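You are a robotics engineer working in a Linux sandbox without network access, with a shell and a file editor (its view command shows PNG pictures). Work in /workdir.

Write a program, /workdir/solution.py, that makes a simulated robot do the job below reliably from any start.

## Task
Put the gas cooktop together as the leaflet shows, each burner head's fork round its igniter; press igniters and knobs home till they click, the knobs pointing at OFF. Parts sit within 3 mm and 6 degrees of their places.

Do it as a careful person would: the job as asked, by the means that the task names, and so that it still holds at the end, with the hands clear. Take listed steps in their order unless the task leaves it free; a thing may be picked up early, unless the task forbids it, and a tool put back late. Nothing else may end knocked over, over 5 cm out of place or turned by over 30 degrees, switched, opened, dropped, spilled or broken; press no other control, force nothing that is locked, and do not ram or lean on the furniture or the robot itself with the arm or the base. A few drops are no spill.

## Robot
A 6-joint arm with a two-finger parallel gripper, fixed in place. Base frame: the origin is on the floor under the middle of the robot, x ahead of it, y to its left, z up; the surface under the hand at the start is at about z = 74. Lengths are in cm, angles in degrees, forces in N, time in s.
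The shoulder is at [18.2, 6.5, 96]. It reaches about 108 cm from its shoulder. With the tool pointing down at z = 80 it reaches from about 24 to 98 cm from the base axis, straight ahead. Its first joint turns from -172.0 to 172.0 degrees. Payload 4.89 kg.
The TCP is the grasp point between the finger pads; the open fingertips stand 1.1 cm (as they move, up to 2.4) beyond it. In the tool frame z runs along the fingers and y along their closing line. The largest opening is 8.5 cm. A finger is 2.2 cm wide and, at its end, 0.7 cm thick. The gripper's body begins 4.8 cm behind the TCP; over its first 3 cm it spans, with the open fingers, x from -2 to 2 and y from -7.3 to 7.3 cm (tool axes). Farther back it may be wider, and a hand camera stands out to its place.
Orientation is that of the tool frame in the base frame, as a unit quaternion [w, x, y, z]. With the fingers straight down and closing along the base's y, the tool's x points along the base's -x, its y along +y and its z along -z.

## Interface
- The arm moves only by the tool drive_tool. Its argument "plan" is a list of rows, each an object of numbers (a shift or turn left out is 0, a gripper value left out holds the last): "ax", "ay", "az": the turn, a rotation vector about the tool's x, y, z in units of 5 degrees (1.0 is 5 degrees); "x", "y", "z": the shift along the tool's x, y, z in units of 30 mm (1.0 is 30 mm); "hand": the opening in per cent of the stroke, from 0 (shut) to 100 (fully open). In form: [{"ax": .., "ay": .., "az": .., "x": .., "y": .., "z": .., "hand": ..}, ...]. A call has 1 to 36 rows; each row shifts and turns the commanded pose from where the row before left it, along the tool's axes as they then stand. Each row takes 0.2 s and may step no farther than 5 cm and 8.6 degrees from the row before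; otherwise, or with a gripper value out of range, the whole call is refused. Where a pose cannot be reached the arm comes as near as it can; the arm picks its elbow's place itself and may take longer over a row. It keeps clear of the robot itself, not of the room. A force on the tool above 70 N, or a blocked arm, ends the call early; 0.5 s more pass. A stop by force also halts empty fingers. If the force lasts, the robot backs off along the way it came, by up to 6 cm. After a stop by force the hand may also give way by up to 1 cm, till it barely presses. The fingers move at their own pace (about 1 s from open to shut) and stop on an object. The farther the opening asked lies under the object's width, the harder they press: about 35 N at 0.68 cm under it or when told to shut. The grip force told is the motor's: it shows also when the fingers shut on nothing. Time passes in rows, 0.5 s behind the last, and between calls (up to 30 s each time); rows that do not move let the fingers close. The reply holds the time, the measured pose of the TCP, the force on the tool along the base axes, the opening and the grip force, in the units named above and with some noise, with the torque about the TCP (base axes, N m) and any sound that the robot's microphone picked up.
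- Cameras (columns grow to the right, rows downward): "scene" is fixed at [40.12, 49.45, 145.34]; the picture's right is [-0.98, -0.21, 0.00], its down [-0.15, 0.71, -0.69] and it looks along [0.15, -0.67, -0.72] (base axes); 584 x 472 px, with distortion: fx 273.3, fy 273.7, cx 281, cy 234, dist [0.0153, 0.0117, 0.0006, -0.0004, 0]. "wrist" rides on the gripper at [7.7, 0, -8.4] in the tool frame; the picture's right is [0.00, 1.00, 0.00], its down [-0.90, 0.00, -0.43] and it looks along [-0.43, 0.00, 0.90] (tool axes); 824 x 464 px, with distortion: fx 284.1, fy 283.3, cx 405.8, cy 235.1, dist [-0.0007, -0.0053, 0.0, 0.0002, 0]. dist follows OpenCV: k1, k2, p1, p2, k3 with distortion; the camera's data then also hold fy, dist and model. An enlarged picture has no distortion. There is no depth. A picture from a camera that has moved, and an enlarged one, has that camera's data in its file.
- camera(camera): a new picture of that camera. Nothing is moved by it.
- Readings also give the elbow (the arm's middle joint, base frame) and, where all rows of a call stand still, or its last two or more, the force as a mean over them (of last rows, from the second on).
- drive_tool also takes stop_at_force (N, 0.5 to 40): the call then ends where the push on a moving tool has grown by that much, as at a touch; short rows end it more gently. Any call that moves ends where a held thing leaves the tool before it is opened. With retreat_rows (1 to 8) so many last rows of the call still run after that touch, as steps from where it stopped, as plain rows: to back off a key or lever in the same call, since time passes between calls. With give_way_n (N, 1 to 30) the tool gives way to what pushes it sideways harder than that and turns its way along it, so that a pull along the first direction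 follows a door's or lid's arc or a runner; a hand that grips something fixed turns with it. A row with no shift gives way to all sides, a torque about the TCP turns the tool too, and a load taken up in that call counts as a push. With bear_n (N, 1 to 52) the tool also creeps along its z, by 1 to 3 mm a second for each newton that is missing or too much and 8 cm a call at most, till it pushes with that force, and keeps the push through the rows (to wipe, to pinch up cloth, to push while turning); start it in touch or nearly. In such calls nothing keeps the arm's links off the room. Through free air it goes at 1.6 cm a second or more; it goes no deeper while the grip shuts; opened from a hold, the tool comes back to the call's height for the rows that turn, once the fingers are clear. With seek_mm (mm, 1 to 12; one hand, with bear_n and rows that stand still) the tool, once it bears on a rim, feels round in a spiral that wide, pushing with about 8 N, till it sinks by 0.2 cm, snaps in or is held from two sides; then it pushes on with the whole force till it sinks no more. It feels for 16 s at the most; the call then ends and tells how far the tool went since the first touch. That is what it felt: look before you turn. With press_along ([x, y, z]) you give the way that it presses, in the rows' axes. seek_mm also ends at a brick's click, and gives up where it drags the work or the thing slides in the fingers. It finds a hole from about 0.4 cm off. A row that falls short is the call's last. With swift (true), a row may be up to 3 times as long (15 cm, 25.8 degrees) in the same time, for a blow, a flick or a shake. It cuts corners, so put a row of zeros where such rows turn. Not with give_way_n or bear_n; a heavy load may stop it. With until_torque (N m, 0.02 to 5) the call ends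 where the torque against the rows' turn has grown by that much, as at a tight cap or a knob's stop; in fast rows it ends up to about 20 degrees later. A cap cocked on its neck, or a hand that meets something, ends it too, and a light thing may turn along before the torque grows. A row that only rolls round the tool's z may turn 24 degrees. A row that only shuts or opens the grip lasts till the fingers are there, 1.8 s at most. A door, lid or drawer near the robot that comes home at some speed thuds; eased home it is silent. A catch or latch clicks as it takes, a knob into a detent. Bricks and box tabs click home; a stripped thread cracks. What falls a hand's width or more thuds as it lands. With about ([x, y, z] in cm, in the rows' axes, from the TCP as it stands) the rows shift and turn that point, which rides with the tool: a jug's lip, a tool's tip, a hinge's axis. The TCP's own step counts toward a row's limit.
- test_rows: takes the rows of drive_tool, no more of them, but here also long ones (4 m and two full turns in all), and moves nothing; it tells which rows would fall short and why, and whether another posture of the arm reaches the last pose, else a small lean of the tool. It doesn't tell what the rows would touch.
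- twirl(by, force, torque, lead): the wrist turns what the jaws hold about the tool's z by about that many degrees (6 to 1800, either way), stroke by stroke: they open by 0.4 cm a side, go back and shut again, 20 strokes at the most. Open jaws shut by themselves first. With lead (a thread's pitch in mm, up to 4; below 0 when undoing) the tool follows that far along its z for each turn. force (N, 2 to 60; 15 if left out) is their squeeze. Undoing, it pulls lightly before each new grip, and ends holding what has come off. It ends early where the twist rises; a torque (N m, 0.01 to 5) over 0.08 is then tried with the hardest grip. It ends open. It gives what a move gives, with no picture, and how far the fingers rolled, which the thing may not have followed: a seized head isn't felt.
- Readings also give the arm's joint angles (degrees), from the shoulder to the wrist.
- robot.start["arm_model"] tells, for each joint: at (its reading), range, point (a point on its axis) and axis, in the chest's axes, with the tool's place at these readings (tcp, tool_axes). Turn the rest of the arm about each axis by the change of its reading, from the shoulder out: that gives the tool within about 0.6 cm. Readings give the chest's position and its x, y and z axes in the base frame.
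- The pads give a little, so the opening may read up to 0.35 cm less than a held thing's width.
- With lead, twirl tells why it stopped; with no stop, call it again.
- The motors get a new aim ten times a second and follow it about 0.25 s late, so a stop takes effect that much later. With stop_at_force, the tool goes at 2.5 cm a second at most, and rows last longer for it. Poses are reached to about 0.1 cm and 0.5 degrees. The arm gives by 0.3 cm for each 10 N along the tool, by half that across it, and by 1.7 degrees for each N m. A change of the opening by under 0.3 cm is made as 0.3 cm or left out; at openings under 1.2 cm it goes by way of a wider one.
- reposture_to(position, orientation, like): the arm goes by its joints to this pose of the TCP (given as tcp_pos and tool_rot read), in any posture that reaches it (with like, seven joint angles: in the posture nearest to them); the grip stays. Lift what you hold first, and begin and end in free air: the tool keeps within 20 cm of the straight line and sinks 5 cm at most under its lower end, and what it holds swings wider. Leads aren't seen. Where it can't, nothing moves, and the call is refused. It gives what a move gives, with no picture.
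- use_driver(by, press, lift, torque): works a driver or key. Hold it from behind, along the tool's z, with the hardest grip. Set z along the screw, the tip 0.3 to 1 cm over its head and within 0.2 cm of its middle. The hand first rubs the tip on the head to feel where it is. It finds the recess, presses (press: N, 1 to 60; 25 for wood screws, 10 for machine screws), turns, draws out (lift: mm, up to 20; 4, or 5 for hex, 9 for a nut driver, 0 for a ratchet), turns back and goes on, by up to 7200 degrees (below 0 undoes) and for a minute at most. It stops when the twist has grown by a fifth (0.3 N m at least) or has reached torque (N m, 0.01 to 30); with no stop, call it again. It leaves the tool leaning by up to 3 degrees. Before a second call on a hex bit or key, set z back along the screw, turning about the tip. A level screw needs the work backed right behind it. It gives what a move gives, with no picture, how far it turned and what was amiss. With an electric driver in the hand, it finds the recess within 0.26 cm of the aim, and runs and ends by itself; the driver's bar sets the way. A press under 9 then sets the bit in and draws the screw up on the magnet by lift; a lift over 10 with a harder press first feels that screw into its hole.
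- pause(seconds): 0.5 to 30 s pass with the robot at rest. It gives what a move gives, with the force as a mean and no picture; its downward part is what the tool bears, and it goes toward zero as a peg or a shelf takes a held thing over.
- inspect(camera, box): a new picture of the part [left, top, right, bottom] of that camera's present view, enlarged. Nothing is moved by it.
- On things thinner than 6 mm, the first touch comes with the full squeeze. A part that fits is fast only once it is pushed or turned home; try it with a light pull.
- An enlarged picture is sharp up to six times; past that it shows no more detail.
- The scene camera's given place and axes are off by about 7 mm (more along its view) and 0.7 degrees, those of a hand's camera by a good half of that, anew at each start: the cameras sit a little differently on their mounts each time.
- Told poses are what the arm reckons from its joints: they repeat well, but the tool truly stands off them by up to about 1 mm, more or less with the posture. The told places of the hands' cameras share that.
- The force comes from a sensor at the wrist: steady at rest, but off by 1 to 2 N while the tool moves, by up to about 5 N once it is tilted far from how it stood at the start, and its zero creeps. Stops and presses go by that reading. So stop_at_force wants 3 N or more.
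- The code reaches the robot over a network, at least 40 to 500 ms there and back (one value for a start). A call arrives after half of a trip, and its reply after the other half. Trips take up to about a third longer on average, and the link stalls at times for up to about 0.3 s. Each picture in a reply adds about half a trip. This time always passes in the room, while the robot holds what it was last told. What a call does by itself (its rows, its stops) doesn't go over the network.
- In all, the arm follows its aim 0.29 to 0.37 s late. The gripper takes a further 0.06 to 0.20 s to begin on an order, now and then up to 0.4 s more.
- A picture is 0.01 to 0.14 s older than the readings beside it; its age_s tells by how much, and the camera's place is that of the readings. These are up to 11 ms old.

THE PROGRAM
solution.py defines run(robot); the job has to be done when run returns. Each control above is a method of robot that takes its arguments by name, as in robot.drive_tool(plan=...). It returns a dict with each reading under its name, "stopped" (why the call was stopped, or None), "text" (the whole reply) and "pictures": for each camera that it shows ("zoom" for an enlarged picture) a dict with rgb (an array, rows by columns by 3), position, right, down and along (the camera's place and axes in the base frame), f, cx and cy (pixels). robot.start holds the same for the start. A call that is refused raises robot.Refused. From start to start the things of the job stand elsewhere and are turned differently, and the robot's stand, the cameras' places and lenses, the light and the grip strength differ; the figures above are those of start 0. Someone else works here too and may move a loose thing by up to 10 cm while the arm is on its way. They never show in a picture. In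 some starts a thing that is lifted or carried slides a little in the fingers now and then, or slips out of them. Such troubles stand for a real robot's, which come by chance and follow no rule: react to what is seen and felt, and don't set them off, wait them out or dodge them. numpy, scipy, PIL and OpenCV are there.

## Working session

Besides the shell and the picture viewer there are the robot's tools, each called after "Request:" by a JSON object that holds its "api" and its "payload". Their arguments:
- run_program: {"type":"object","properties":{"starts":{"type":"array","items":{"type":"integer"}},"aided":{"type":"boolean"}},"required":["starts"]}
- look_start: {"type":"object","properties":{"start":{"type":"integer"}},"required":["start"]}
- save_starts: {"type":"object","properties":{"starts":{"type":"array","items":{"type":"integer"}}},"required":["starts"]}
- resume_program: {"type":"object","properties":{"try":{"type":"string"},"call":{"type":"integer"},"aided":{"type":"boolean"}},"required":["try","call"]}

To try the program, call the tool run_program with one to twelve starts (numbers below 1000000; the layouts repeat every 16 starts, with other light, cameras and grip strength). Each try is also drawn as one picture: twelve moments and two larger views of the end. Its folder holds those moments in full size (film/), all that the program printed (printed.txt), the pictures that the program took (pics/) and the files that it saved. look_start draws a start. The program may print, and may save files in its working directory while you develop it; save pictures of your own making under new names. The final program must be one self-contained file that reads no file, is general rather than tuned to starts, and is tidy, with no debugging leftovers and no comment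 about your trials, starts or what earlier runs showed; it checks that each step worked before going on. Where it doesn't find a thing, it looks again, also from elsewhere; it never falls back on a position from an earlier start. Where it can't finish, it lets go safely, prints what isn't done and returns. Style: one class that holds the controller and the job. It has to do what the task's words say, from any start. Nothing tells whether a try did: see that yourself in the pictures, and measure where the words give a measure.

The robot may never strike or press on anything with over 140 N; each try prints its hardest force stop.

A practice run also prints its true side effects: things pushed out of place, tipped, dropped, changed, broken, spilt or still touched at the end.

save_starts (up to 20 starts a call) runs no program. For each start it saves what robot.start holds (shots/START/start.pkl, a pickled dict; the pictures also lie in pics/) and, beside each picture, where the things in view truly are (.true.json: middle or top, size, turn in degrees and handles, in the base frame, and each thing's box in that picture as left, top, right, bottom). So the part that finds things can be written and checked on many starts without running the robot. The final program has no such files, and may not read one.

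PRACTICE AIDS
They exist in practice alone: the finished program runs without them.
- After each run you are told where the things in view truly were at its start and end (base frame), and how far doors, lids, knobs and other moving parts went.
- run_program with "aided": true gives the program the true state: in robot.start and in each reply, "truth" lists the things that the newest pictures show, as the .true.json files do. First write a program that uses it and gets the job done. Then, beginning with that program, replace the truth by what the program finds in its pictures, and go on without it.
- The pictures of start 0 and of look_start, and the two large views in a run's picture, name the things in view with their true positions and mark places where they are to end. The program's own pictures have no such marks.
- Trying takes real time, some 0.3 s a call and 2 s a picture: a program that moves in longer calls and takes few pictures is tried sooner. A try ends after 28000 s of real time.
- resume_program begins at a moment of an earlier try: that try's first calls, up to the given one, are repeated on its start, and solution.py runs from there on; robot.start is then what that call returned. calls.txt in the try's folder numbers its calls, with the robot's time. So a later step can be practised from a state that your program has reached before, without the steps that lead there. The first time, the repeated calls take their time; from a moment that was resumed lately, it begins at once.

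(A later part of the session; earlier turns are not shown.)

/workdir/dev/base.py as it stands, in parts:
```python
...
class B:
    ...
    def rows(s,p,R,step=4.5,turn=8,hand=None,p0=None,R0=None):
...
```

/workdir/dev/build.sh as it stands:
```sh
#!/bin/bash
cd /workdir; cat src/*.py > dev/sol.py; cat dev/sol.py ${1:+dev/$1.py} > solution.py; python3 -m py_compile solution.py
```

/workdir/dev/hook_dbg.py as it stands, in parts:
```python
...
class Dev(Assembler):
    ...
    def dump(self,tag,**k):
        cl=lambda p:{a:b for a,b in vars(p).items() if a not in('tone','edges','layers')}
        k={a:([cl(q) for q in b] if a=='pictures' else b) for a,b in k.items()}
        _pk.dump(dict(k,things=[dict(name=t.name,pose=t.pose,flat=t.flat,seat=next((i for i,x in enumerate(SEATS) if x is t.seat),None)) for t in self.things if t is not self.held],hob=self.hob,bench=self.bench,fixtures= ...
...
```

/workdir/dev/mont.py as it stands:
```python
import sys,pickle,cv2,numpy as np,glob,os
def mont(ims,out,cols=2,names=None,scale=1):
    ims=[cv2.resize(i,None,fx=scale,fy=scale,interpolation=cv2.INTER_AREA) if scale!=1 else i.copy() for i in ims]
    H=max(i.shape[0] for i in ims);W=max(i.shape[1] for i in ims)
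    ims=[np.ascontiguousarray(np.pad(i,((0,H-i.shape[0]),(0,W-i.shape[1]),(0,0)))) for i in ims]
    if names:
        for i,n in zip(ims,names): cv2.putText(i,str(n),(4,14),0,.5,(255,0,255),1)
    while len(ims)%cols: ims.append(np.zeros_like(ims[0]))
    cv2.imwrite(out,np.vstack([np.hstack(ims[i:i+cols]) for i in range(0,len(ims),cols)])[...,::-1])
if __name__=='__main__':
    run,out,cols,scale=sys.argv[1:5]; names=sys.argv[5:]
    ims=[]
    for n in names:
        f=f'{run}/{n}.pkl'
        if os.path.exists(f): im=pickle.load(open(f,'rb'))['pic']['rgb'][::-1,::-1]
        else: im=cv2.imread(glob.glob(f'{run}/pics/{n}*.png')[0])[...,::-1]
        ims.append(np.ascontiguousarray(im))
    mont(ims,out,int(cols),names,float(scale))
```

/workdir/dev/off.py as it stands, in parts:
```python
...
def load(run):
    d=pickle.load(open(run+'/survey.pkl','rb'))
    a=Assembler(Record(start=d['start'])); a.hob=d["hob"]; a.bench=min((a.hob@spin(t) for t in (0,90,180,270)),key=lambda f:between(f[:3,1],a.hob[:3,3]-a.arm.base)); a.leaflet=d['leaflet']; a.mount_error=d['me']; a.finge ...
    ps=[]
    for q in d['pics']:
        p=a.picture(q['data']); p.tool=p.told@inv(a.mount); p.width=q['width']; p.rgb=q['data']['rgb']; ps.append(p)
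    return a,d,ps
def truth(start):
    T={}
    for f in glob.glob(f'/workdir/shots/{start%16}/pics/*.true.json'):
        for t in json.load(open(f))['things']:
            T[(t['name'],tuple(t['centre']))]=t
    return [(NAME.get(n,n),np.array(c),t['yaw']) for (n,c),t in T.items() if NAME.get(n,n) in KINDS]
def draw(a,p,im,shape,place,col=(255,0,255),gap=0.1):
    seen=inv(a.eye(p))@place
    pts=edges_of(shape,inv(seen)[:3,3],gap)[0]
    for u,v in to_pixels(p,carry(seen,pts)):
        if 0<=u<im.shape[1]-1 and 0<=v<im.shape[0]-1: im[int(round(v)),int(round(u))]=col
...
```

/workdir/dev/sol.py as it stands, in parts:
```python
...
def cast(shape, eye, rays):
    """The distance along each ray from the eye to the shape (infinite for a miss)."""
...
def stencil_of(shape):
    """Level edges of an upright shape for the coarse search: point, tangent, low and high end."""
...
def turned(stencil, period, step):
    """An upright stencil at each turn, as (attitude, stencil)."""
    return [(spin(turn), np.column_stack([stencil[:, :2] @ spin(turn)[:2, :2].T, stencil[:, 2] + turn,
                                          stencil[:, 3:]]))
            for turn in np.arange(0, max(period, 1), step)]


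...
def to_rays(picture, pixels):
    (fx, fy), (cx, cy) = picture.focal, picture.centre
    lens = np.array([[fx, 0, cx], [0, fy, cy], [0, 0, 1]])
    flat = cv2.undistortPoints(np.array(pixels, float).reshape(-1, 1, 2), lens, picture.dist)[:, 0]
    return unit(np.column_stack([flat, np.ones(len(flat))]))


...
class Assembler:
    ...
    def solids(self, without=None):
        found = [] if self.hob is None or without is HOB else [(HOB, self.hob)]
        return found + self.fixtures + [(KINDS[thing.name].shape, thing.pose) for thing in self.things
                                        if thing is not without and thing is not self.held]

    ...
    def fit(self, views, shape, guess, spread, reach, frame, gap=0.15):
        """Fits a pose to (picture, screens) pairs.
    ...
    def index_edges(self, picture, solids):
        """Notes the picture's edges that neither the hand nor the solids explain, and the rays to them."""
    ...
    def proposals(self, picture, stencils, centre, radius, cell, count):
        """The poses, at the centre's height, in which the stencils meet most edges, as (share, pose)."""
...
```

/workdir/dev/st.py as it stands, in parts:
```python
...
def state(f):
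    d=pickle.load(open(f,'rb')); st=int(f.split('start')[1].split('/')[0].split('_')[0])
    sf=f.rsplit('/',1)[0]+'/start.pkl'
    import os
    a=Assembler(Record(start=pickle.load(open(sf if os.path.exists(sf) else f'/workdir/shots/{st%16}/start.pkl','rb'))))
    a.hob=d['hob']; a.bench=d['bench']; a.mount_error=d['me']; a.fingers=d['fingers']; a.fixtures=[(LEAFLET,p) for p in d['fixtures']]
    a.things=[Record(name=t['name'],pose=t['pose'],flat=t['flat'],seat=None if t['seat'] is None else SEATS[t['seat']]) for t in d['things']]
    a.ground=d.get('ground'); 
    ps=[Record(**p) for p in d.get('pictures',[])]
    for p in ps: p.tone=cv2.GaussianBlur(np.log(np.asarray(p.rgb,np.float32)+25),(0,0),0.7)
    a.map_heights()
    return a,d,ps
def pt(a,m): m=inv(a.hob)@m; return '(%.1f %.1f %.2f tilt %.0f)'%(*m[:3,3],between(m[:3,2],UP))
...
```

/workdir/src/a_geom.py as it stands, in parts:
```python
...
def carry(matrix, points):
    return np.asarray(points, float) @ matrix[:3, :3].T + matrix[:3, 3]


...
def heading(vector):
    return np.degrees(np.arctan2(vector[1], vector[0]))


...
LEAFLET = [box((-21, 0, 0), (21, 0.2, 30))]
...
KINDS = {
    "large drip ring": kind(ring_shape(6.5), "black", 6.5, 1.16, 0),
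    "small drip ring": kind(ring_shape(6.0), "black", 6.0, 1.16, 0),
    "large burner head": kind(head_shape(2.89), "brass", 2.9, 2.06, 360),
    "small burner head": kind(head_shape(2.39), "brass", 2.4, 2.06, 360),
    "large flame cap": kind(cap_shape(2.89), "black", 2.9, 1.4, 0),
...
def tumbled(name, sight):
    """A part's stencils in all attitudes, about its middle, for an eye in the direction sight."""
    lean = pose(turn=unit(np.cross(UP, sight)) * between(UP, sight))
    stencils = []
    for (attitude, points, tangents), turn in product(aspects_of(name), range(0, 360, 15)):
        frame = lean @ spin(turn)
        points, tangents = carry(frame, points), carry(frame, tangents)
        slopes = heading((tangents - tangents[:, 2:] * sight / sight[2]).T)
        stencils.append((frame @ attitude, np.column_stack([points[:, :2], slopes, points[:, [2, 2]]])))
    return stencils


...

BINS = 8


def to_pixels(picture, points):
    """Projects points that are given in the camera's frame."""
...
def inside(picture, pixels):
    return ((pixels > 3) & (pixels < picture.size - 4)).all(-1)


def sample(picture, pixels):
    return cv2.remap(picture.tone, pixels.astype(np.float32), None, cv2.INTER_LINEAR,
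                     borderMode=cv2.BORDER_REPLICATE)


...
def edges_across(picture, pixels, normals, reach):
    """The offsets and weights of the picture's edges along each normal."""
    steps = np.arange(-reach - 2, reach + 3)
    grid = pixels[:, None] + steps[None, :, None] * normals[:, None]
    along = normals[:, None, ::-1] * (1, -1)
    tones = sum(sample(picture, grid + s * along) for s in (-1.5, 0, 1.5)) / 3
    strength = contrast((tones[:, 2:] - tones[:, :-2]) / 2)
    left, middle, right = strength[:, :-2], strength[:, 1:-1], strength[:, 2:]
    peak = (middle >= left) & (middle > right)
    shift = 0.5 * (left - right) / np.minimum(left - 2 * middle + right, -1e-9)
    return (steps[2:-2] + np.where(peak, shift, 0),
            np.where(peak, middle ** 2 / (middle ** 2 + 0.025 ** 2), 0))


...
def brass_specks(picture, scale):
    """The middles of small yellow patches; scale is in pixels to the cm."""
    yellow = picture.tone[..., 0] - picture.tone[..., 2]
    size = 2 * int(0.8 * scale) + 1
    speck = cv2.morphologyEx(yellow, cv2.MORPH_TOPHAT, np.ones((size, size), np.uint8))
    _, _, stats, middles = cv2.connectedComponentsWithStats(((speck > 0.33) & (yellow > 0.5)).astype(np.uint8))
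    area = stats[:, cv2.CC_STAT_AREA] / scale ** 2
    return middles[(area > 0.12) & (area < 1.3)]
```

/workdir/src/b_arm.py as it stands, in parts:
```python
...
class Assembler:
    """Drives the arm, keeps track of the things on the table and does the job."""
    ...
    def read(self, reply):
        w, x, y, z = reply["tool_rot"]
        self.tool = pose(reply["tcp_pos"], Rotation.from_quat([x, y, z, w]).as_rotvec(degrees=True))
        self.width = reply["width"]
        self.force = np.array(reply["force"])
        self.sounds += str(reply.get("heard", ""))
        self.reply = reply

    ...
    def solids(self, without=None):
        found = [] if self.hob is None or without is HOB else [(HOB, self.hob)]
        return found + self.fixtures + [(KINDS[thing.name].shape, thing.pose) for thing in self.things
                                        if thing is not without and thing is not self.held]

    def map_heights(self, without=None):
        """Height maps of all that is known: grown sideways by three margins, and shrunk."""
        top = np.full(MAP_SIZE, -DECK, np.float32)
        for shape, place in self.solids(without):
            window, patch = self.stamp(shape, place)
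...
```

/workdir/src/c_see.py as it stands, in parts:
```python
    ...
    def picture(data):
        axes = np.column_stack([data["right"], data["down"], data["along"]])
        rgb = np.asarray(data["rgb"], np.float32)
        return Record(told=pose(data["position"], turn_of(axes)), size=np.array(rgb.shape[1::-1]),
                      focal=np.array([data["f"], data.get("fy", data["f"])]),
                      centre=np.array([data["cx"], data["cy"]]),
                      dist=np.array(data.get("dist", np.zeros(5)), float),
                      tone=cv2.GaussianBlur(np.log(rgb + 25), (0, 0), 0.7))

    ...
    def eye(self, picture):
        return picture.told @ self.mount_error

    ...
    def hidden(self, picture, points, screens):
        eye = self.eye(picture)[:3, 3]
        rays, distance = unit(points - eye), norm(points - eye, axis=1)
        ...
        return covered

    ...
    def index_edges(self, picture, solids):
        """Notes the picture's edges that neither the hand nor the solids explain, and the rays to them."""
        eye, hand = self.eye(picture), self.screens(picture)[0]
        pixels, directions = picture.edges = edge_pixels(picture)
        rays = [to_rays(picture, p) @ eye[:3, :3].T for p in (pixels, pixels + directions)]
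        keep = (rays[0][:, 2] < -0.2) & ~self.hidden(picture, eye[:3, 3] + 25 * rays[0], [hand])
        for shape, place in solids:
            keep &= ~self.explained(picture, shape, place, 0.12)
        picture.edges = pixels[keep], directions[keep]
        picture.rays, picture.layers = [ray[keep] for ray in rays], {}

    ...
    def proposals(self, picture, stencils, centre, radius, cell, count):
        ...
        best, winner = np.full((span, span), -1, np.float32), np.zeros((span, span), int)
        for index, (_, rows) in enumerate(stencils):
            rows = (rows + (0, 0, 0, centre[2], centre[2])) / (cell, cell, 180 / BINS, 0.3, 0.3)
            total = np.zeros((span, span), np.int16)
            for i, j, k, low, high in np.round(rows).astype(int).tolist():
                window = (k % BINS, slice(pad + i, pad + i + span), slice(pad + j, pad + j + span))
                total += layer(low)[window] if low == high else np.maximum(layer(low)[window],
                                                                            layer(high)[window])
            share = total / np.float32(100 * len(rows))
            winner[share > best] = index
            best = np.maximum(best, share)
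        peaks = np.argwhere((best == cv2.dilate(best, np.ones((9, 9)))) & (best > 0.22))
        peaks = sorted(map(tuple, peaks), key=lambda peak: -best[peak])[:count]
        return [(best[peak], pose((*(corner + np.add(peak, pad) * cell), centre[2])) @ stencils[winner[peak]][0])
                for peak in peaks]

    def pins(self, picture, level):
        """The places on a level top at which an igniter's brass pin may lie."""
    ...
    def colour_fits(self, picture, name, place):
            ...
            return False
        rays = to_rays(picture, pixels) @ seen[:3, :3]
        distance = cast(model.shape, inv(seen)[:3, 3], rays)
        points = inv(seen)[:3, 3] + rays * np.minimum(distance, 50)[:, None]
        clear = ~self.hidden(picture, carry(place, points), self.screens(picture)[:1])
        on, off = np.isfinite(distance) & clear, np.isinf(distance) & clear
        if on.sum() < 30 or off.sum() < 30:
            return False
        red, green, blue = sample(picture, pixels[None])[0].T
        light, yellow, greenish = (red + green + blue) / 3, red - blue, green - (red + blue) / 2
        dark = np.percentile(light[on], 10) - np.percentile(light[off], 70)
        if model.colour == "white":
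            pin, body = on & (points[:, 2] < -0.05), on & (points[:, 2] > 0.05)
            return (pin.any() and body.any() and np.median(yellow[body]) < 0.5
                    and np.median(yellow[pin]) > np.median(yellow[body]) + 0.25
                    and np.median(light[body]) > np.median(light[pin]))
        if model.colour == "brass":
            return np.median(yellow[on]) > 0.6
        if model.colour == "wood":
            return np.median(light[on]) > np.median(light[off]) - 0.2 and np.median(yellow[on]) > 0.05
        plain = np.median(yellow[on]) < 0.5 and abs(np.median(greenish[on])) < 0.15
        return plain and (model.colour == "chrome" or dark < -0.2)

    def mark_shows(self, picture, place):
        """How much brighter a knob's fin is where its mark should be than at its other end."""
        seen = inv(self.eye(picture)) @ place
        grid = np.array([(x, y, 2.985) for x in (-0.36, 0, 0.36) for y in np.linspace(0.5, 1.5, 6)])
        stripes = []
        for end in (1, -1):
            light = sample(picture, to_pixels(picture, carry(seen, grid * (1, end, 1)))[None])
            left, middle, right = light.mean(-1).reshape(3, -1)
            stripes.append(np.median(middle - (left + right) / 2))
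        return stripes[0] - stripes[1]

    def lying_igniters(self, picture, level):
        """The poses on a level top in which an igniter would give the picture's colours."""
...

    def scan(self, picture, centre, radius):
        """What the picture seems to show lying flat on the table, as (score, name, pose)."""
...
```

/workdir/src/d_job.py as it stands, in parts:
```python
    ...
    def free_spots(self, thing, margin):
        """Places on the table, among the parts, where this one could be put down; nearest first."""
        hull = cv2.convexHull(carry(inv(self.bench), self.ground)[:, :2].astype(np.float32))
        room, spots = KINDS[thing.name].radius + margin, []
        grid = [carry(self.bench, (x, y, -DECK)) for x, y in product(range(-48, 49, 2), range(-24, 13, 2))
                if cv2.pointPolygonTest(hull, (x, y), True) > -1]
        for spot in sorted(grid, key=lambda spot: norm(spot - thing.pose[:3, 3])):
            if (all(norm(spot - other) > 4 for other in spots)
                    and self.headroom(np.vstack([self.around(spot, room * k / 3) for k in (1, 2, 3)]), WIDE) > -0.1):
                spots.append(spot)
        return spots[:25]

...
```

View /workdir/v/a.png

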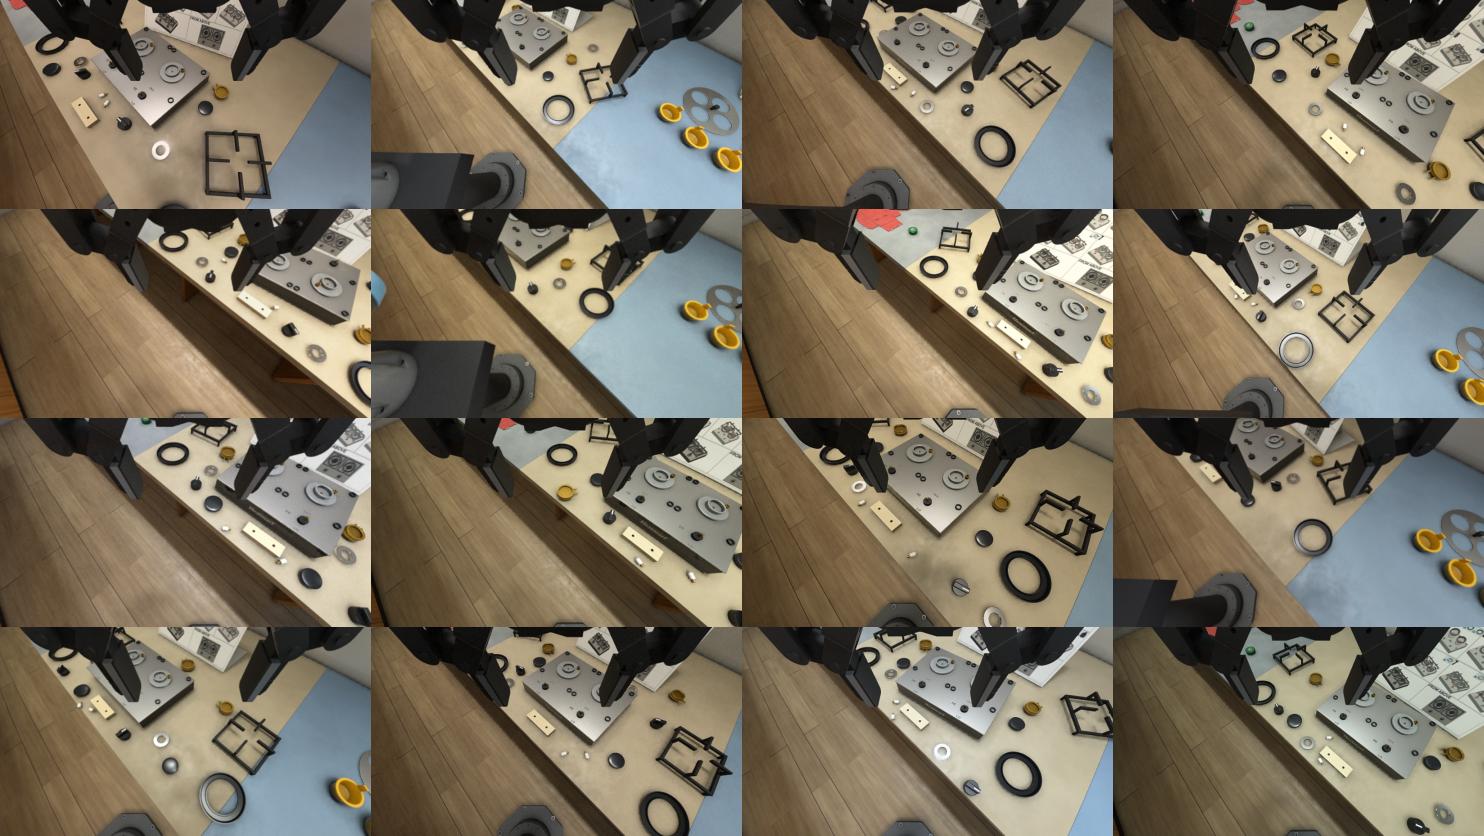

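```bash
cd /workdir && python3 - <<'P'
s=open('src/c_see.py').read()
def rep(a,b):
    global s
    assert s.count(a)==1,(a,s.count(a))
    s=s.replace(a,b)
rep('''                      tone=cv2.GaussianBlur(np.log(rgb + 25), (0, 0), 0.7))''','''                      colour=cv2.GaussianBlur(np.log(rgb + 25), (0, 0), 0.7),
                      tone=cv2.GaussianBlur(np.log(rgb + OFFSET) * (150 + OFFSET) / 175, (0, 0), 0.7))''')
rep("sample(picture, pixels[None])[0].T","sample(picture.colour, pixels[None])[0].T")
rep("light = sample(picture, to_pixels","light = sample(picture.colour, to_pixels")
rep('''            return np.median(yellow[on]) > 0.6''','''            return np.percentile(yellow[on], 75) > 0.55''')
rep('''        keep = (rays[0][:, 2] < -0.2) & ~self.hidden(picture, eye[:3, 3] + 25 * rays[0], [hand])
''','''        keep = (rays[0][:, 2] < -0.2) & ~self.hidden(picture, eye[:3, 3] + 200 * rays[0], [hand] + self.fixtures)
''')
rep('''            share = total / np.float32(100 * len(rows))
''','''            straightness = abs(np.exp(2j * np.pi * rows[:, 2] / BINS).mean())
            share = total * np.float32((1 - 0.5 * straightness) / 100 / len(rows))
''')
open('src/c_see.py','w').write(s)
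s=open('src/a_geom.py').read()
rep('''def sample(picture, pixels):
    return cv2.remap(picture.tone, pixels.astype(np.float32), None, cv2.INTER_LINEAR,
                     borderMode=cv2.BORDER_REPLICATE)''','''def sample(image, pixels):
    return cv2.remap(image, pixels.astype(np.float32), None, cv2.INTER_LINEAR, borderMode=cv2.BORDER_REPLICATE)''')
rep("sum(sample(picture, grid","sum(sample(picture.tone, grid")
rep("yellow = picture.tone[..., 0] - picture.tone[..., 2]","yellow = picture.colour[..., 0] - picture.colour[..., 2]")
rep("BINS = 8\n","BINS = 8\nOFFSET = float(__import__('os').environ.get('OFFSET', 70))\n")
open('src/a_geom.py','w').write(s)
s=open('dev/st.py').read()
rep("    for p in ps: p.tone=cv2.GaussianBlur(np.log(np.asarray(p.rgb,np.float32)+25),(0,0),0.7)\n","""    for p in ps:
        q=Assembler.picture(dict(rgb=p.rgb,right=(1,0,0),down=(0,1,0),along=(0,0,1),position=(0,0,0),f=1,cx=0,cy=0)); p.tone=q.tone; p.colour=q.colour
""")
open('dev/st.py','w').write(s)
P
sed -i "s/not in('tone','edges','layers')/not in('tone','colour','edges','rays','layers')/" dev/hook_*.py; dev/build.sh hook_dbg; cat > dev/t2.py <<'P'
from off import *
import collections
good=collections.defaultdict(list); bad=[]; miss=[]
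for run in ['011_start0']+['012_start%d'%k for k in range(1,9)]:
    a,d,ps=load('/workdir/runs/'+run); st=int(run.split('start')[-1]); T=truth(st); a.fixtures=[(LEAFLET,a.leaflet)] if a.leaflet is not None else []
    best={}
    for p,c in zip(ps[d['n0']:],d['cs']):
        c=np.array([c[0],c[1],a.hob[2,3]-5])
        for s,n,pl in a.scan(p,c,28):
            e,k=min([(norm(c2[:2]-pl[:2,3]),k) for k,(n2,c2,y) in enumerate(T) if n2==n],default=(99,0))
            if e<1.3: best[k]=max(best.get(k,0),s)
            elif min(norm(c2[:2]-pl[:2,3]) for n2,c2,y in T)>1.5: bad.append((round(s,2),n,st))
    for k,(n,c,y) in enumerate(T):
        good[n].append(best.get(k,0))
        if k not in best: miss.append((st,n))
for n,v in good.items(): print('%-18s'%n,np.sort(v)[:7])
print('miss',miss); print(len(bad),'false',sorted(bad)[::-1][:12])
P
cd dev; export OMP_NUM_THREADS=1; (OFFSET=25 python3 t2.py > /tmp/a.txt 2>&1 & OFFSET=80 python3 t2.py > /tmp/b.txt 2>&1; wait); cat /tmp/a.txt /tmp/b.txt
```

```text
large drip ring    [1.22 1.31 1.34 1.39 1.5  1.54 1.72]
large burner head  [1.82 1.9  1.92 1.92 1.92 1.93 1.95]
large flame cap    [1.73 1.78 1.79 1.85 1.92 1.95 1.97]
pan support        [1.79 1.8  1.81 1.81 1.82 1.83 1.83]
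bezel              [1.66 1.75 1.77 1.79 1.79 1.8  1.81]
small drip ring    [1.16 1.32 1.58 1.59 1.6  1.67 1.7 ]
small burner head  [1.86 1.92 1.95 1.96 1.97 1.98 2.  ]
small flame cap    [1.8  1.85 1.89 1.91 1.94 1.96 2.  ]
knob               [1.78 1.79 1.8  1.83 1.84 1.85 1.85]
igniter            [0.   1.43 1.6  1.62 1.64 1.68 1.73]
holder             [1.77 1.94 2.   2.   2.  ]
miss [(5, 'igniter')]
77 false [(np.float64(2.0), 'holder', 1), (np.float64(1.92), 'holder', 5), (np.float64(1.84), 'holder', 6), (np.float64(1.76), 'holder', 7), (np.float64(1.65), 'holder', 4), (np.float64(1.6), 'small flame cap', 4), (np.float64(1.58), 'small flame cap', 4), (np.float64(1.56), 'bezel', 4), (np.float64(1.49), 'igniter', 2), (np.float64(1.48), 'knob', 4), (np.float64(1.46), 'holder', 6), (np.float64(1.45), 'bezel', 4)]
large drip ring    [1.3  1.3  1.37 1.42 1.5  1.57 1.69]
large burner head  [1.74 1.9  1.92 1.92 1.93 1.95 1.96]
large flame cap    [1.66 1.74 1.76 1.87 1.91 1.93 1.96]
pan support        [1.72 1.75 1.75 1.78 1.78 1.79 1.79]
bezel              [1.64 1.74 1.76 1.77 1.78 1.78 1.78]
small drip ring    [1.37 1.41 1.59 1.62 1.62 1.7  1.78]
small burner head  [1.87 1.9  1.92 1.93 1.93 1.94 2.  ]
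small flame cap    [1.75 1.78 1.84 1.89 1.94 1.95 1.99]
knob               [1.75 1.77 1.79 1.81 1.83 1.84 1.84]
igniter            [0.   1.39 1.55 1.58 1.61 1.66 1.69]
holder             [1.75 1.94 2.   2.   2.  ]
miss [(5, 'igniter')]
54 false [(np.float64(2.0), 'holder', 1), (np.float64(1.88), 'holder', 5), (np.float64(1.82), 'holder', 6), (np.float64(1.73), 'holder', 7), (np.float64(1.57), 'small flame cap', 4), (np.float64(1.56), 'small flame cap', 4), (np.float64(1.54), 'bezel', 4), (np.float64(1.48), 'holder', 3), (np.float64(1.45), 'knob', 4), (np.float64(1.45), 'holder', 6), (np.float64(1.42), 'igniter', 2), (np.float64(1.41), 'bezel', 4)]
```

```bash
cd /workdir && sed -i "s/^OFFSET = .*/DIM = 80/" src/a_geom.py && sed -i "s/np.log(rgb + OFFSET) \* (150 + OFFSET) \/ 175/1.3 * np.log(rgb + 80)/" src/c_see.py && sed -i "/^DIM = 80/d" src/a_geom.py && dev/build.sh hook_dbg && cd dev && cat > t10.py <<'P'
from off import *
ims=[];names=[]
def crop(a,p,c,shape=None,pl=None):
    im=p.rgb.copy()
    if shape: draw(a,p,im,shape,pl,gap=.25)
    u,v=to_pixels(p,carry(inv(a.eye(p)),c)).astype(int); im=np.pad(im,((60,60),(60,60),(0,0)))
    return cv2.resize(im[v:v+120,u:u+120][::-1,::-1],None,fx=2.2,fy=2.2,interpolation=cv2.INTER_CUBIC)
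for st in (2,4,5):
    a,d,ps=load('/workdir/runs/012_start%d'%st); T=truth(st); a.fixtures=[(LEAFLET,a.leaflet)] if a.leaflet is not None else []
    print(st,a.leaflet is not None)
    for p,c in zip(ps[d['n0']:],d['cs']):
        c=np.array([c[0],c[1],a.hob[2,3]-5])
        for s,n,pl in a.scan(p,c,28):
            if s>1.3 and n!='holder' and min(norm(c2[:2]-pl[:2,3]) for n2,c2,y in T)>1.5: ims.append(crop(a,p,pl[:3,3],KINDS[n].shape,pl)); names.append('%d %s %.2f'%(st,n,s))
        if st==5:
            for n,c2,y in T:
                if n=='igniter' and inside(p,to_pixels(p,carry(inv(a.eye(p)),c2))): ims.append(crop(a,p,c2)); names.append('ign'); print([round(norm(q[:2,3]-c2[:2]),1) for q in a.pins(p,c[2]) if norm(q[:2,3]-c2[:2])<3],[round(norm(q[:2,3]-c2[:2]),1) for q in a.lying_igniters(p,c[2]) if norm(q[:2,3]-c2[:2])<2], carry(inv(a.hob),c2))
mont(ims,'/workdir/v/a.png',6,names)
P
python3 t10.py
```

```text
2 True
4 False
5 True
[] [] [ -4.97 -21.77  -4.35]
[np.float64(1.1)] [np.float64(1.5), np.float64(1.5), np.float64(1.4), np.float64(1.2), np.float64(1.0), np.float64(0.8), np.float64(0.7), np.float64(0.6), np.float64(0.7), np.float64(0.8)] [  0.26 -22.62  -4.35]
```

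View /workdir/v/a.png

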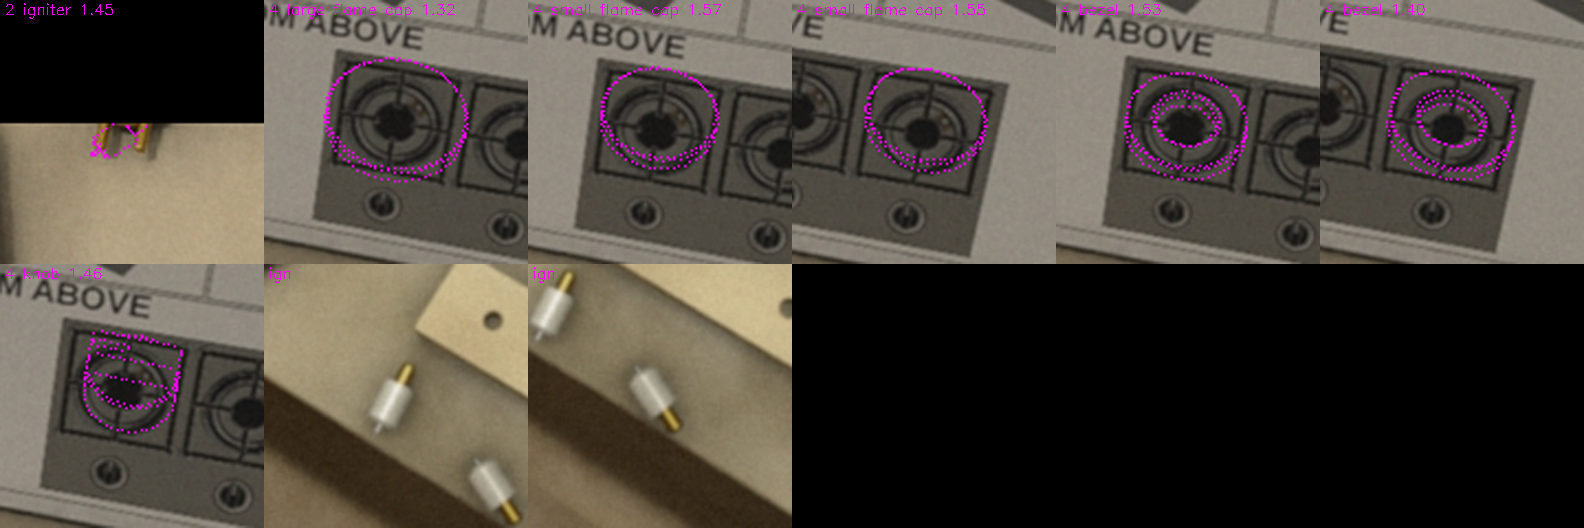

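```bash
cd /workdir/dev && cat > t11.py <<'P'
from off import *
for run in ['011_start0']+['012_start%d'%k for k in range(1,9)]:
    a,d,ps=load('/workdir/runs/'+run); st=int(run.split('start')[-1]); T=truth(st); out=[]
    for p in ps[d['n0']:]:
        for n,c2,y in T:
            q=carry(inv(a.eye(p)),c2); px=to_pixels(p,q)
            if n=='igniter' and inside(p,px):
                scale=p.focal[0]/q[2]; yellow=p.colour[...,0]-p.colour[...,2]; size=2*int(.8*scale)+1
                sp=cv2.morphologyEx(yellow,cv2.MORPH_TOPHAT,np.ones((size,size),np.uint8)); u,v=px.astype(int); r=int(1.8*scale)
                w=(slice(max(0,v-r),v+r),slice(max(0,u-r),u+r))
                out.append('%.2f/%.2f/%.2f/%.2f'%(sp[w].max(),yellow[w].max(),((sp[w]>.33)&(yellow[w]>.5)).sum()/scale**2,((sp[w]>.25)).sum()/scale**2))
    print(st,out)
P
python3 t11.py
```

```text
0 ['0.94/1.17/0.44/0.48', '0.95/1.17/0.55/0.59']
1 ['0.75/0.96/0.46/0.53', '0.66/0.86/0.30/0.39', '0.81/0.94/0.09/0.10']
2 ['0.71/0.94/0.30/0.52', '0.76/1.01/0.42/0.46', '0.88/1.13/0.48/0.65', '0.82/1.08/0.76/0.91']
3 ['0.79/1.00/0.51/0.64', '0.85/1.06/0.44/0.50', '0.83/1.09/0.50/0.68']
4 ['0.58/0.81/0.17/0.25', '0.66/0.92/0.49/0.62', '0.65/0.87/0.43/0.47', '0.72/0.99/0.31/0.38', '0.74/0.96/0.48/0.55']
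5 ['0.47/0.74/0.10/0.31', '0.64/0.92/0.38/0.46']
6 ['0.84/1.08/0.30/0.37', '0.84/1.07/0.47/0.51']
7 ['0.75/0.92/0.34/0.45', '0.73/0.96/0.28/0.40', '0.95/1.19/0.68/0.79', '0.82/1.06/0.67/0.76']
8 ['0.71/0.85/0.38/0.54', '0.68/0.79/0.43/0.54', '0.78/0.93/0.39/0.46', '0.14/0.35/0.00/0.00']
```

```bash
cd /workdir && python3 - <<'P'
s=open('src/a_geom.py').read()
i=s.index('    _, _, stats, middles = cv2.conn')
s=s[:i]+'''    found = []
    for limit in (0.33, 0.2):
        _, _, stats, middles = cv2.connectedComponentsWithStats(((speck > limit) & (yellow > 0.45)).astype(np.uint8))
        area = stats[:, cv2.CC_STAT_AREA] / scale ** 2
        found += [middle for middle in middles[(area > 0.12) & (area < 1.3)]
                  if all(norm(middle - other) > 0.5 * scale for other in found)]
    return found
'''
a='''        slopes = heading((tangents - tangents[:, 2:] * sight / sight[2]).T)
        stencils.append((frame @ attitude, np.column_stack([points[:, :2], slopes, points[:, [2, 2]]])))
'''
assert a in s
s=s.replace(a,'''        slopes = heading((tangents - tangents[:, 2:] * sight / sight[2]).T)
        if KINDS[name].radius < 5 or (frame @ attitude)[2, 2] > 0.55:
            stencils.append((frame @ attitude, np.column_stack([points[:, :2], slopes, points[:, [2, 2]]])))
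''')
open('src/a_geom.py','w').write(s)
s=open('src/d_job.py').read()
s=s.replace("(x, y), True) > -1]","(x, y), True) > 0.3]")
open('src/d_job.py','w').write(s)
P
dev/build.sh hook_dbg; cd dev; export OMP_NUM_THREADS=1; (python3 t7.py 0,1,2,3,4,5,6,7,8,9,10,11 /workdir/v/a.png > /tmp/a.txt 2>&1 & python3 t7.py 12,13,14,15,16,17,18,19,20,21,22,23 /workdir/v/b.png > /tmp/b.txt 2>&1; wait); cat /tmp/a.txt /tmp/b.txt | cut -c1-130; python3 t2.py | tail -4
```

```text
2 187 large burner h tilt 0 rank 0 (1.98 6.8) next 0.0 -> 1.87 9.4 tilt 0 err [-0.73 -0.34  0.16] t 10 4 4
2 192 large flame ca tilt 39 rank 0 (1.65 2.2) next 2.1 -> 1.67 2.9 tilt 39 err [-0.09  0.05  0.  ] t 2 2 2
2 197 bezel        tilt 0 rank 2 (1.13 1.3) next 5.5 -> 1.28 3.0 tilt 2 err [-0.15  0.04  0.05] t 3 3 3
2 202 small drip rin tilt 30 rank 0 (1.36 5.1) next 0.0 -> 1.69 7.8 tilt 30 err [-0.15 -0.01  0.06] t 1 4 4
2 207 small burner h tilt 0 rank None
2 212 small flame ca tilt 20 rank 0 (1.80 2.9) next 1.8 -> 1.70 3.3 tilt 20 err [-0.13  0.    0.09] t 3 2 2
2 217 pan support  tilt 21 rank 0 (1.75 9.5) next 1.4 -> 1.73 8.9 tilt 21 err [-0.12  0.02  0.09] t 4 5 3
2 222 bezel        tilt 8 rank 0 (1.83 4.8) next 1.5 -> 1.93 7.7 tilt 8 err [-0.12 -0.    0.12] t 3 3 3
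2 227 knob         tilt 0 rank 0 (1.71 3.3) next 1.4 -> 1.74 6.0 tilt 0 err [-0.1  -0.03  0.02] t 13 3 3
2 232 igniter      tilt 90 rank 0 (1.83 2.9) next 0.5 -> 1.93 4.3 tilt 90 err [-0.14  0.02  0.12] t 9 2 2
2 237 knob         tilt 0 rank None
2 242 igniter      tilt 90 rank 4 (1.45 1.8) next 3.3 -> 1.85 3.5 tilt 89 err [-0.12  0.    0.04] t 11 2 1
3 188 large burner h tilt 0 rank 0 (1.41 2.9) next 1.7 -> 1.55 5.8 tilt 0 err [ 0.23 -0.77  0.15] t 10 4 4
3 193 large flame ca tilt 10 rank 0 (1.83 2.4) next 1.8 -> 1.61 2.8 tilt 9 err [ 0.12 -0.01  0.04] t 2 3 2
3 198 bezel        tilt 0 rank 0 (1.89 4.8) next 4.4 -> 1.94 7.4 tilt 1 err [ 0.1  -0.08 -0.01] t 2 3 3
3 203 small drip rin tilt 29 rank 0 (1.37 5.0) next 0.7 -> 1.77 9.9 tilt 29 err [ 0.07 -0.09  0.05] t 2 3 2
3 208 small burner h tilt 0 rank 0 (1.89 7.6) next 3.9 -> 1.81 8.0 tilt 0 err [ 0.52 -0.6   0.12] t 12 4 4
3 213 small flame ca tilt 1 rank 5 (1.79 2.4) next 3.7 -> 1.65 3.5 tilt 1 err [ 0.15 -0.04  0.02] t 2 2 1
3 218 pan support  tilt 27 rank 0 (1.65 9.4) next 1.8 -> 1.68 8.0 tilt 27 err [ 0.12 -0.03  0.12] t 4 6 5
3 223 bezel        tilt 54 rank 2 (1.44 3.2) next 5.4 -> 1.84 4.6 tilt 54 err [ 0.11 -0.01  0.  ] t 2 3 3
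3 228 knob         tilt 0 rank 0 (1.59 3.7) next 2.6 -> 1.53 5.1 tilt 0 err [0.15 0.   0.05] t 13 3 3
3 233 igniter      tilt 90 rank 0 (1.80 2.1) next 1.1 -> 1.94 4.1 tilt 89 err [ 0.1  -0.    0.11] t 9 2 2
3 238 knob         tilt 0 rank 0 (1.94 4.9) next 3.4 -> 1.81 7.1 tilt 1 err [0.14 0.02 0.04] t 11 4 3
3 243 igniter      tilt 90 rank 0 (1.81 2.3) next 1.6 -> 1.71 3.4 tilt 89 err [ 0.13  0.01 -0.03] t 7 2 2
igniter            [1.39 1.55 1.55 1.61 1.66 1.67 1.68]
holder             [1.75 1.94 2.   2.   2.  ]
miss []
67 false [(np.float64(2.0), 'holder', 1), (np.float64(1.88), 'holder', 5), (np.float64(1.83), 'holder', 6), (np.float64(1.73), 'holder', 7), (np.float64(1.65), 'holder', 4), (np.float64(1.57), 'small flame cap', 4), (np.float64(1.55), 'small flame cap', 4), (np.float64(1.53), 'bezel', 4), (np.float64(1.48), 'holder', 3), (np.float64(1.46), 'knob', 4), (np.float64(1.45), 'igniter', 2), (np.float64(1.45), 'holder', 6)]
```

```bash
cd /workdir/dev && cat > t12.py <<'P'
from st import *
import sol
a,d,(w,p1,p2)=state('/workdir/runs/016_start2/case207.pkl'); n=d['name']
a.index_edges(w,a.solids()); a.index_edges(p1,a.solids())
r=a.proposals(p1,turned(stencil_of(KINDS[n].shape),360,12),d['centre'],20,.2,1)[0][1]
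for p in (w,p1,p2):
    pl,q=a.fit([(p,[])],KINDS[n].shape,r,(.2,.2,.05,0,0,4),.5,r); seen=inv(a.eye(p))@pl
    px=np.mgrid[0:824:2,0:464:2].reshape(2,-1).T.astype(float); px=px[inside(p,px)]; on=np.isfinite(cast(KINDS[n].shape,inv(seen)[:3,3],to_rays(p,px)@seen[:3,:3])); px=px[on].astype(int)
    c=p.colour[px[:,1],px[:,0]]; print(q,np.percentile(c[:,0]-c[:,2],[10,25,50,75,90,97]),np.median(p.rgb[px[:,1],px[:,0]],0),np.median(p.rgb.reshape(-1,3),0))
P
python3 t12.py
```

```text
namespace(outline=0.8503401360544217, inner=1.0, shown=1.0) [0.42 0.45 0.47 0.53 0.63 0.93] [254.  243.  148.5] [134. 120.  98.]
namespace(outline=0.9795918367346939, inner=0.9636871508379888, shown=1.0) [0.41 0.43 0.45 0.52 0.91 1.21] [254. 249. 153.] [154. 139. 114.]
namespace(outline=0.9649122807017544, inner=0.9581005586592178, shown=1.0) [0.83 0.91 0.94 0.96 1.06 1.29] [203. 160.  64.] [141. 128.  95.]
```

```bash
cd /workdir && sed -i "s/return np.percentile(yellow\[on\], 75) > 0.55/return np.percentile(yellow[on], 90) > 0.5/" src/c_see.py && dev/build.sh hook_dbg
```

```text
(no output)
```

Request:
{"api": "run_program", "payload": {"starts": [4,2]}}

```text
start 4: the program ran to its end; ended at 656 s after 362 calls; force stops 0; side effects: none; picture: runs/017_start4/film.png
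truly, at the start (base frame, cm): two-burner cooktop body middle [81.0, -38.4, 77.6], turned 52.0 degrees; large drip ring middle [100.4, 7.9, 74.6], turned -179.0 degrees; large burner head middle [100.1, -23.1, 75.0], turned 154.0 degrees; large flame cap middle [93.4, -16.5, 74.7], turned 122.0 degrees; pan support middle [112.4, -9.4, 76.7], turned -55.0 degrees; chrome bezel middle [88.1, -4.0, 74.4], turned 51.0 degrees; small drip ring middle [44.5, -47.4, 74.6], turned 146.0 degrees; small burner head middle [57.9, -52.3, 75.0], turned -36.0 degrees; small flame cap middle [76.3, -68.3, 74.7], turned 17.0 degrees; pan support middle [53.8, -75.9, 76.7], turned -38.0 degrees; chrome bezel middle [52.7, -35.1, 74.4], turned -104.0 degrees; gas knob middle [79.7, -6.6, 75.5], turned 73.0 degrees; white igniter middle [88.7, -12.9, 74.6], turned -132.0 degrees; gas knob middle [59.4, -29.1, 75.5], turned 104.0 degrees; white igniter middle [67.4, -27.3, 74.6], turned 96.0 degrees; igniter holder middle [68.4, -20.2, 74.8], turned -135.0 degrees
truly, at the end (base frame, cm): two-burner cooktop body middle [81.0, -38.4, 77.6], turned 52.0 degrees; large drip ring middle [73.1, -42.5, 79.6], turned -172.0 degrees; large burner head middle [73.0, -41.8, 81.0], turned 97.0 degrees; large flame cap middle [73.0, -42.5, 82.1], turned 65.0 degrees; pan support middle [83.2, -29.6, 81.7], turned -128.0 degrees; chrome bezel middle [92.6, -36.9, 79.4], turned 43.0 degrees; small drip ring middle [83.2, -29.7, 79.6], turned -178.0 degrees; small burner head middle [83.1, -28.9, 81.0], turned 97.0 degrees; small flame cap middle [83.2, -29.6, 82.1], turned 24.0 degrees; pan support middle [73.1, -42.5, 81.7], turned -38.0 degrees; chrome bezel middle [82.5, -49.9, 79.4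], turned -97.0 degrees; gas knob middle [92.6, -37.0, 81.4], turned 51.0 degrees; white igniter middle [82.7, -26.4, 81.4], turned 172.0 degrees; gas knob middle [82.5, -49.9, 81.4], turned 52.0 degrees; white igniter middle [72.6, -38.8, 81.4], turned 126.0 degrees; igniter holder middle [68.4, -20.2, 74.8], turned -135.0 degrees

start 2: the program ran to its end; ended at 737 s after 362 calls; force stops 0; side effects: none; picture: runs/017_start2/film.png
truly, at the start (base frame, cm): two-burner cooktop body middle [70.0, -35.9, 77.6], turned -135.0 degrees; large drip ring middle [85.9, -1.3, 74.6], turned -33.0 degrees; large burner head middle [102.5, -27.4, 75.0], turned -7.0 degrees; large flame cap middle [91.4, -22.6, 74.7], turned 142.0 degrees; pan support middle [109.5, -13.8, 76.7], turned 133.0 degrees; chrome bezel middle [81.6, -15.8, 74.4], turned -131.0 degrees; small drip ring middle [31.5, -56.6, 74.6], turned 118.0 degrees; small burner head middle [61.6, -61.3, 75.0], turned 117.0 degrees; small flame cap middle [52.1, -51.0, 74.7], turned -49.0 degrees; pan support middle [54.1, -74.4, 76.7], turned -148.0 degrees; chrome bezel middle [44.3, -36.3, 74.4], turned 175.0 degrees; gas knob middle [72.4, -7.6, 75.5], turned -68.0 degrees; white igniter middle [49.3, -31.2, 74.6], turned 141.0 degrees; gas knob middle [42.8, -49.8, 75.5], turned 36.0 degrees; white igniter middle [51.8, -24.0, 74.6], turned -100.0 degrees; igniter holder middle [57.8, -23.7, 74.8], turned -135.0 degrees
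truly, at the end (base frame, cm): two-burner cooktop body middle [70.0, -35.9, 77.6], turned -135.0 degrees; large drip ring middle [78.4, -32.8, 79.6], turned -64.0 degrees; large burner head middle [78.4, -33.5, 81.0], turned -92.0 degrees; large flame cap middle [78.4, -32.9, 82.1], turned 82.0 degrees; pan support middle [78.4, -32.8, 81.7], turned -135.0 degrees; chrome bezel middle [69.9, -24.3, 79.4], turned 167.0 degrees; small drip ring middle [66.8, -44.4, 79.6], turned 149.0 degrees; small burner head middle [66.8, -45.0, 81.0], turned -90.0 degrees; small flame cap middle [66.8, -44.4, 82.1], turned 12.0 degrees; pan support middle [66.8, -44.4, 81.7], turned -135.0 degrees; chrome bezel middle [58.4, -35.9, 79.4], turned -170.0 degrees; gas knob middle [69.9, -24.3, 81.4], turned -135.0 degrees; white igniter middle [66.8, -47.6, 81.4], turned -121.0 degrees; gas knob middle [58.3, -35.9, 81.4], turned -135.0 degrees; white igniter middle [78.4, -36.5, 81.5], turned -143.0 degrees; igniter holder middle [57.8, -23.7, 74.8], turned -135.0 degrees
truly, parts that move: red mailer right inner wall turns from 90 (shut) to 0 (open) degrees: 0 at the start, 0 to 0 on the way, 0 at the end; red mailer right wall top turns from 90 (shut) to 0 (open) degrees: 0 at the start, 0 to 0 on the way, 0 at the end
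```

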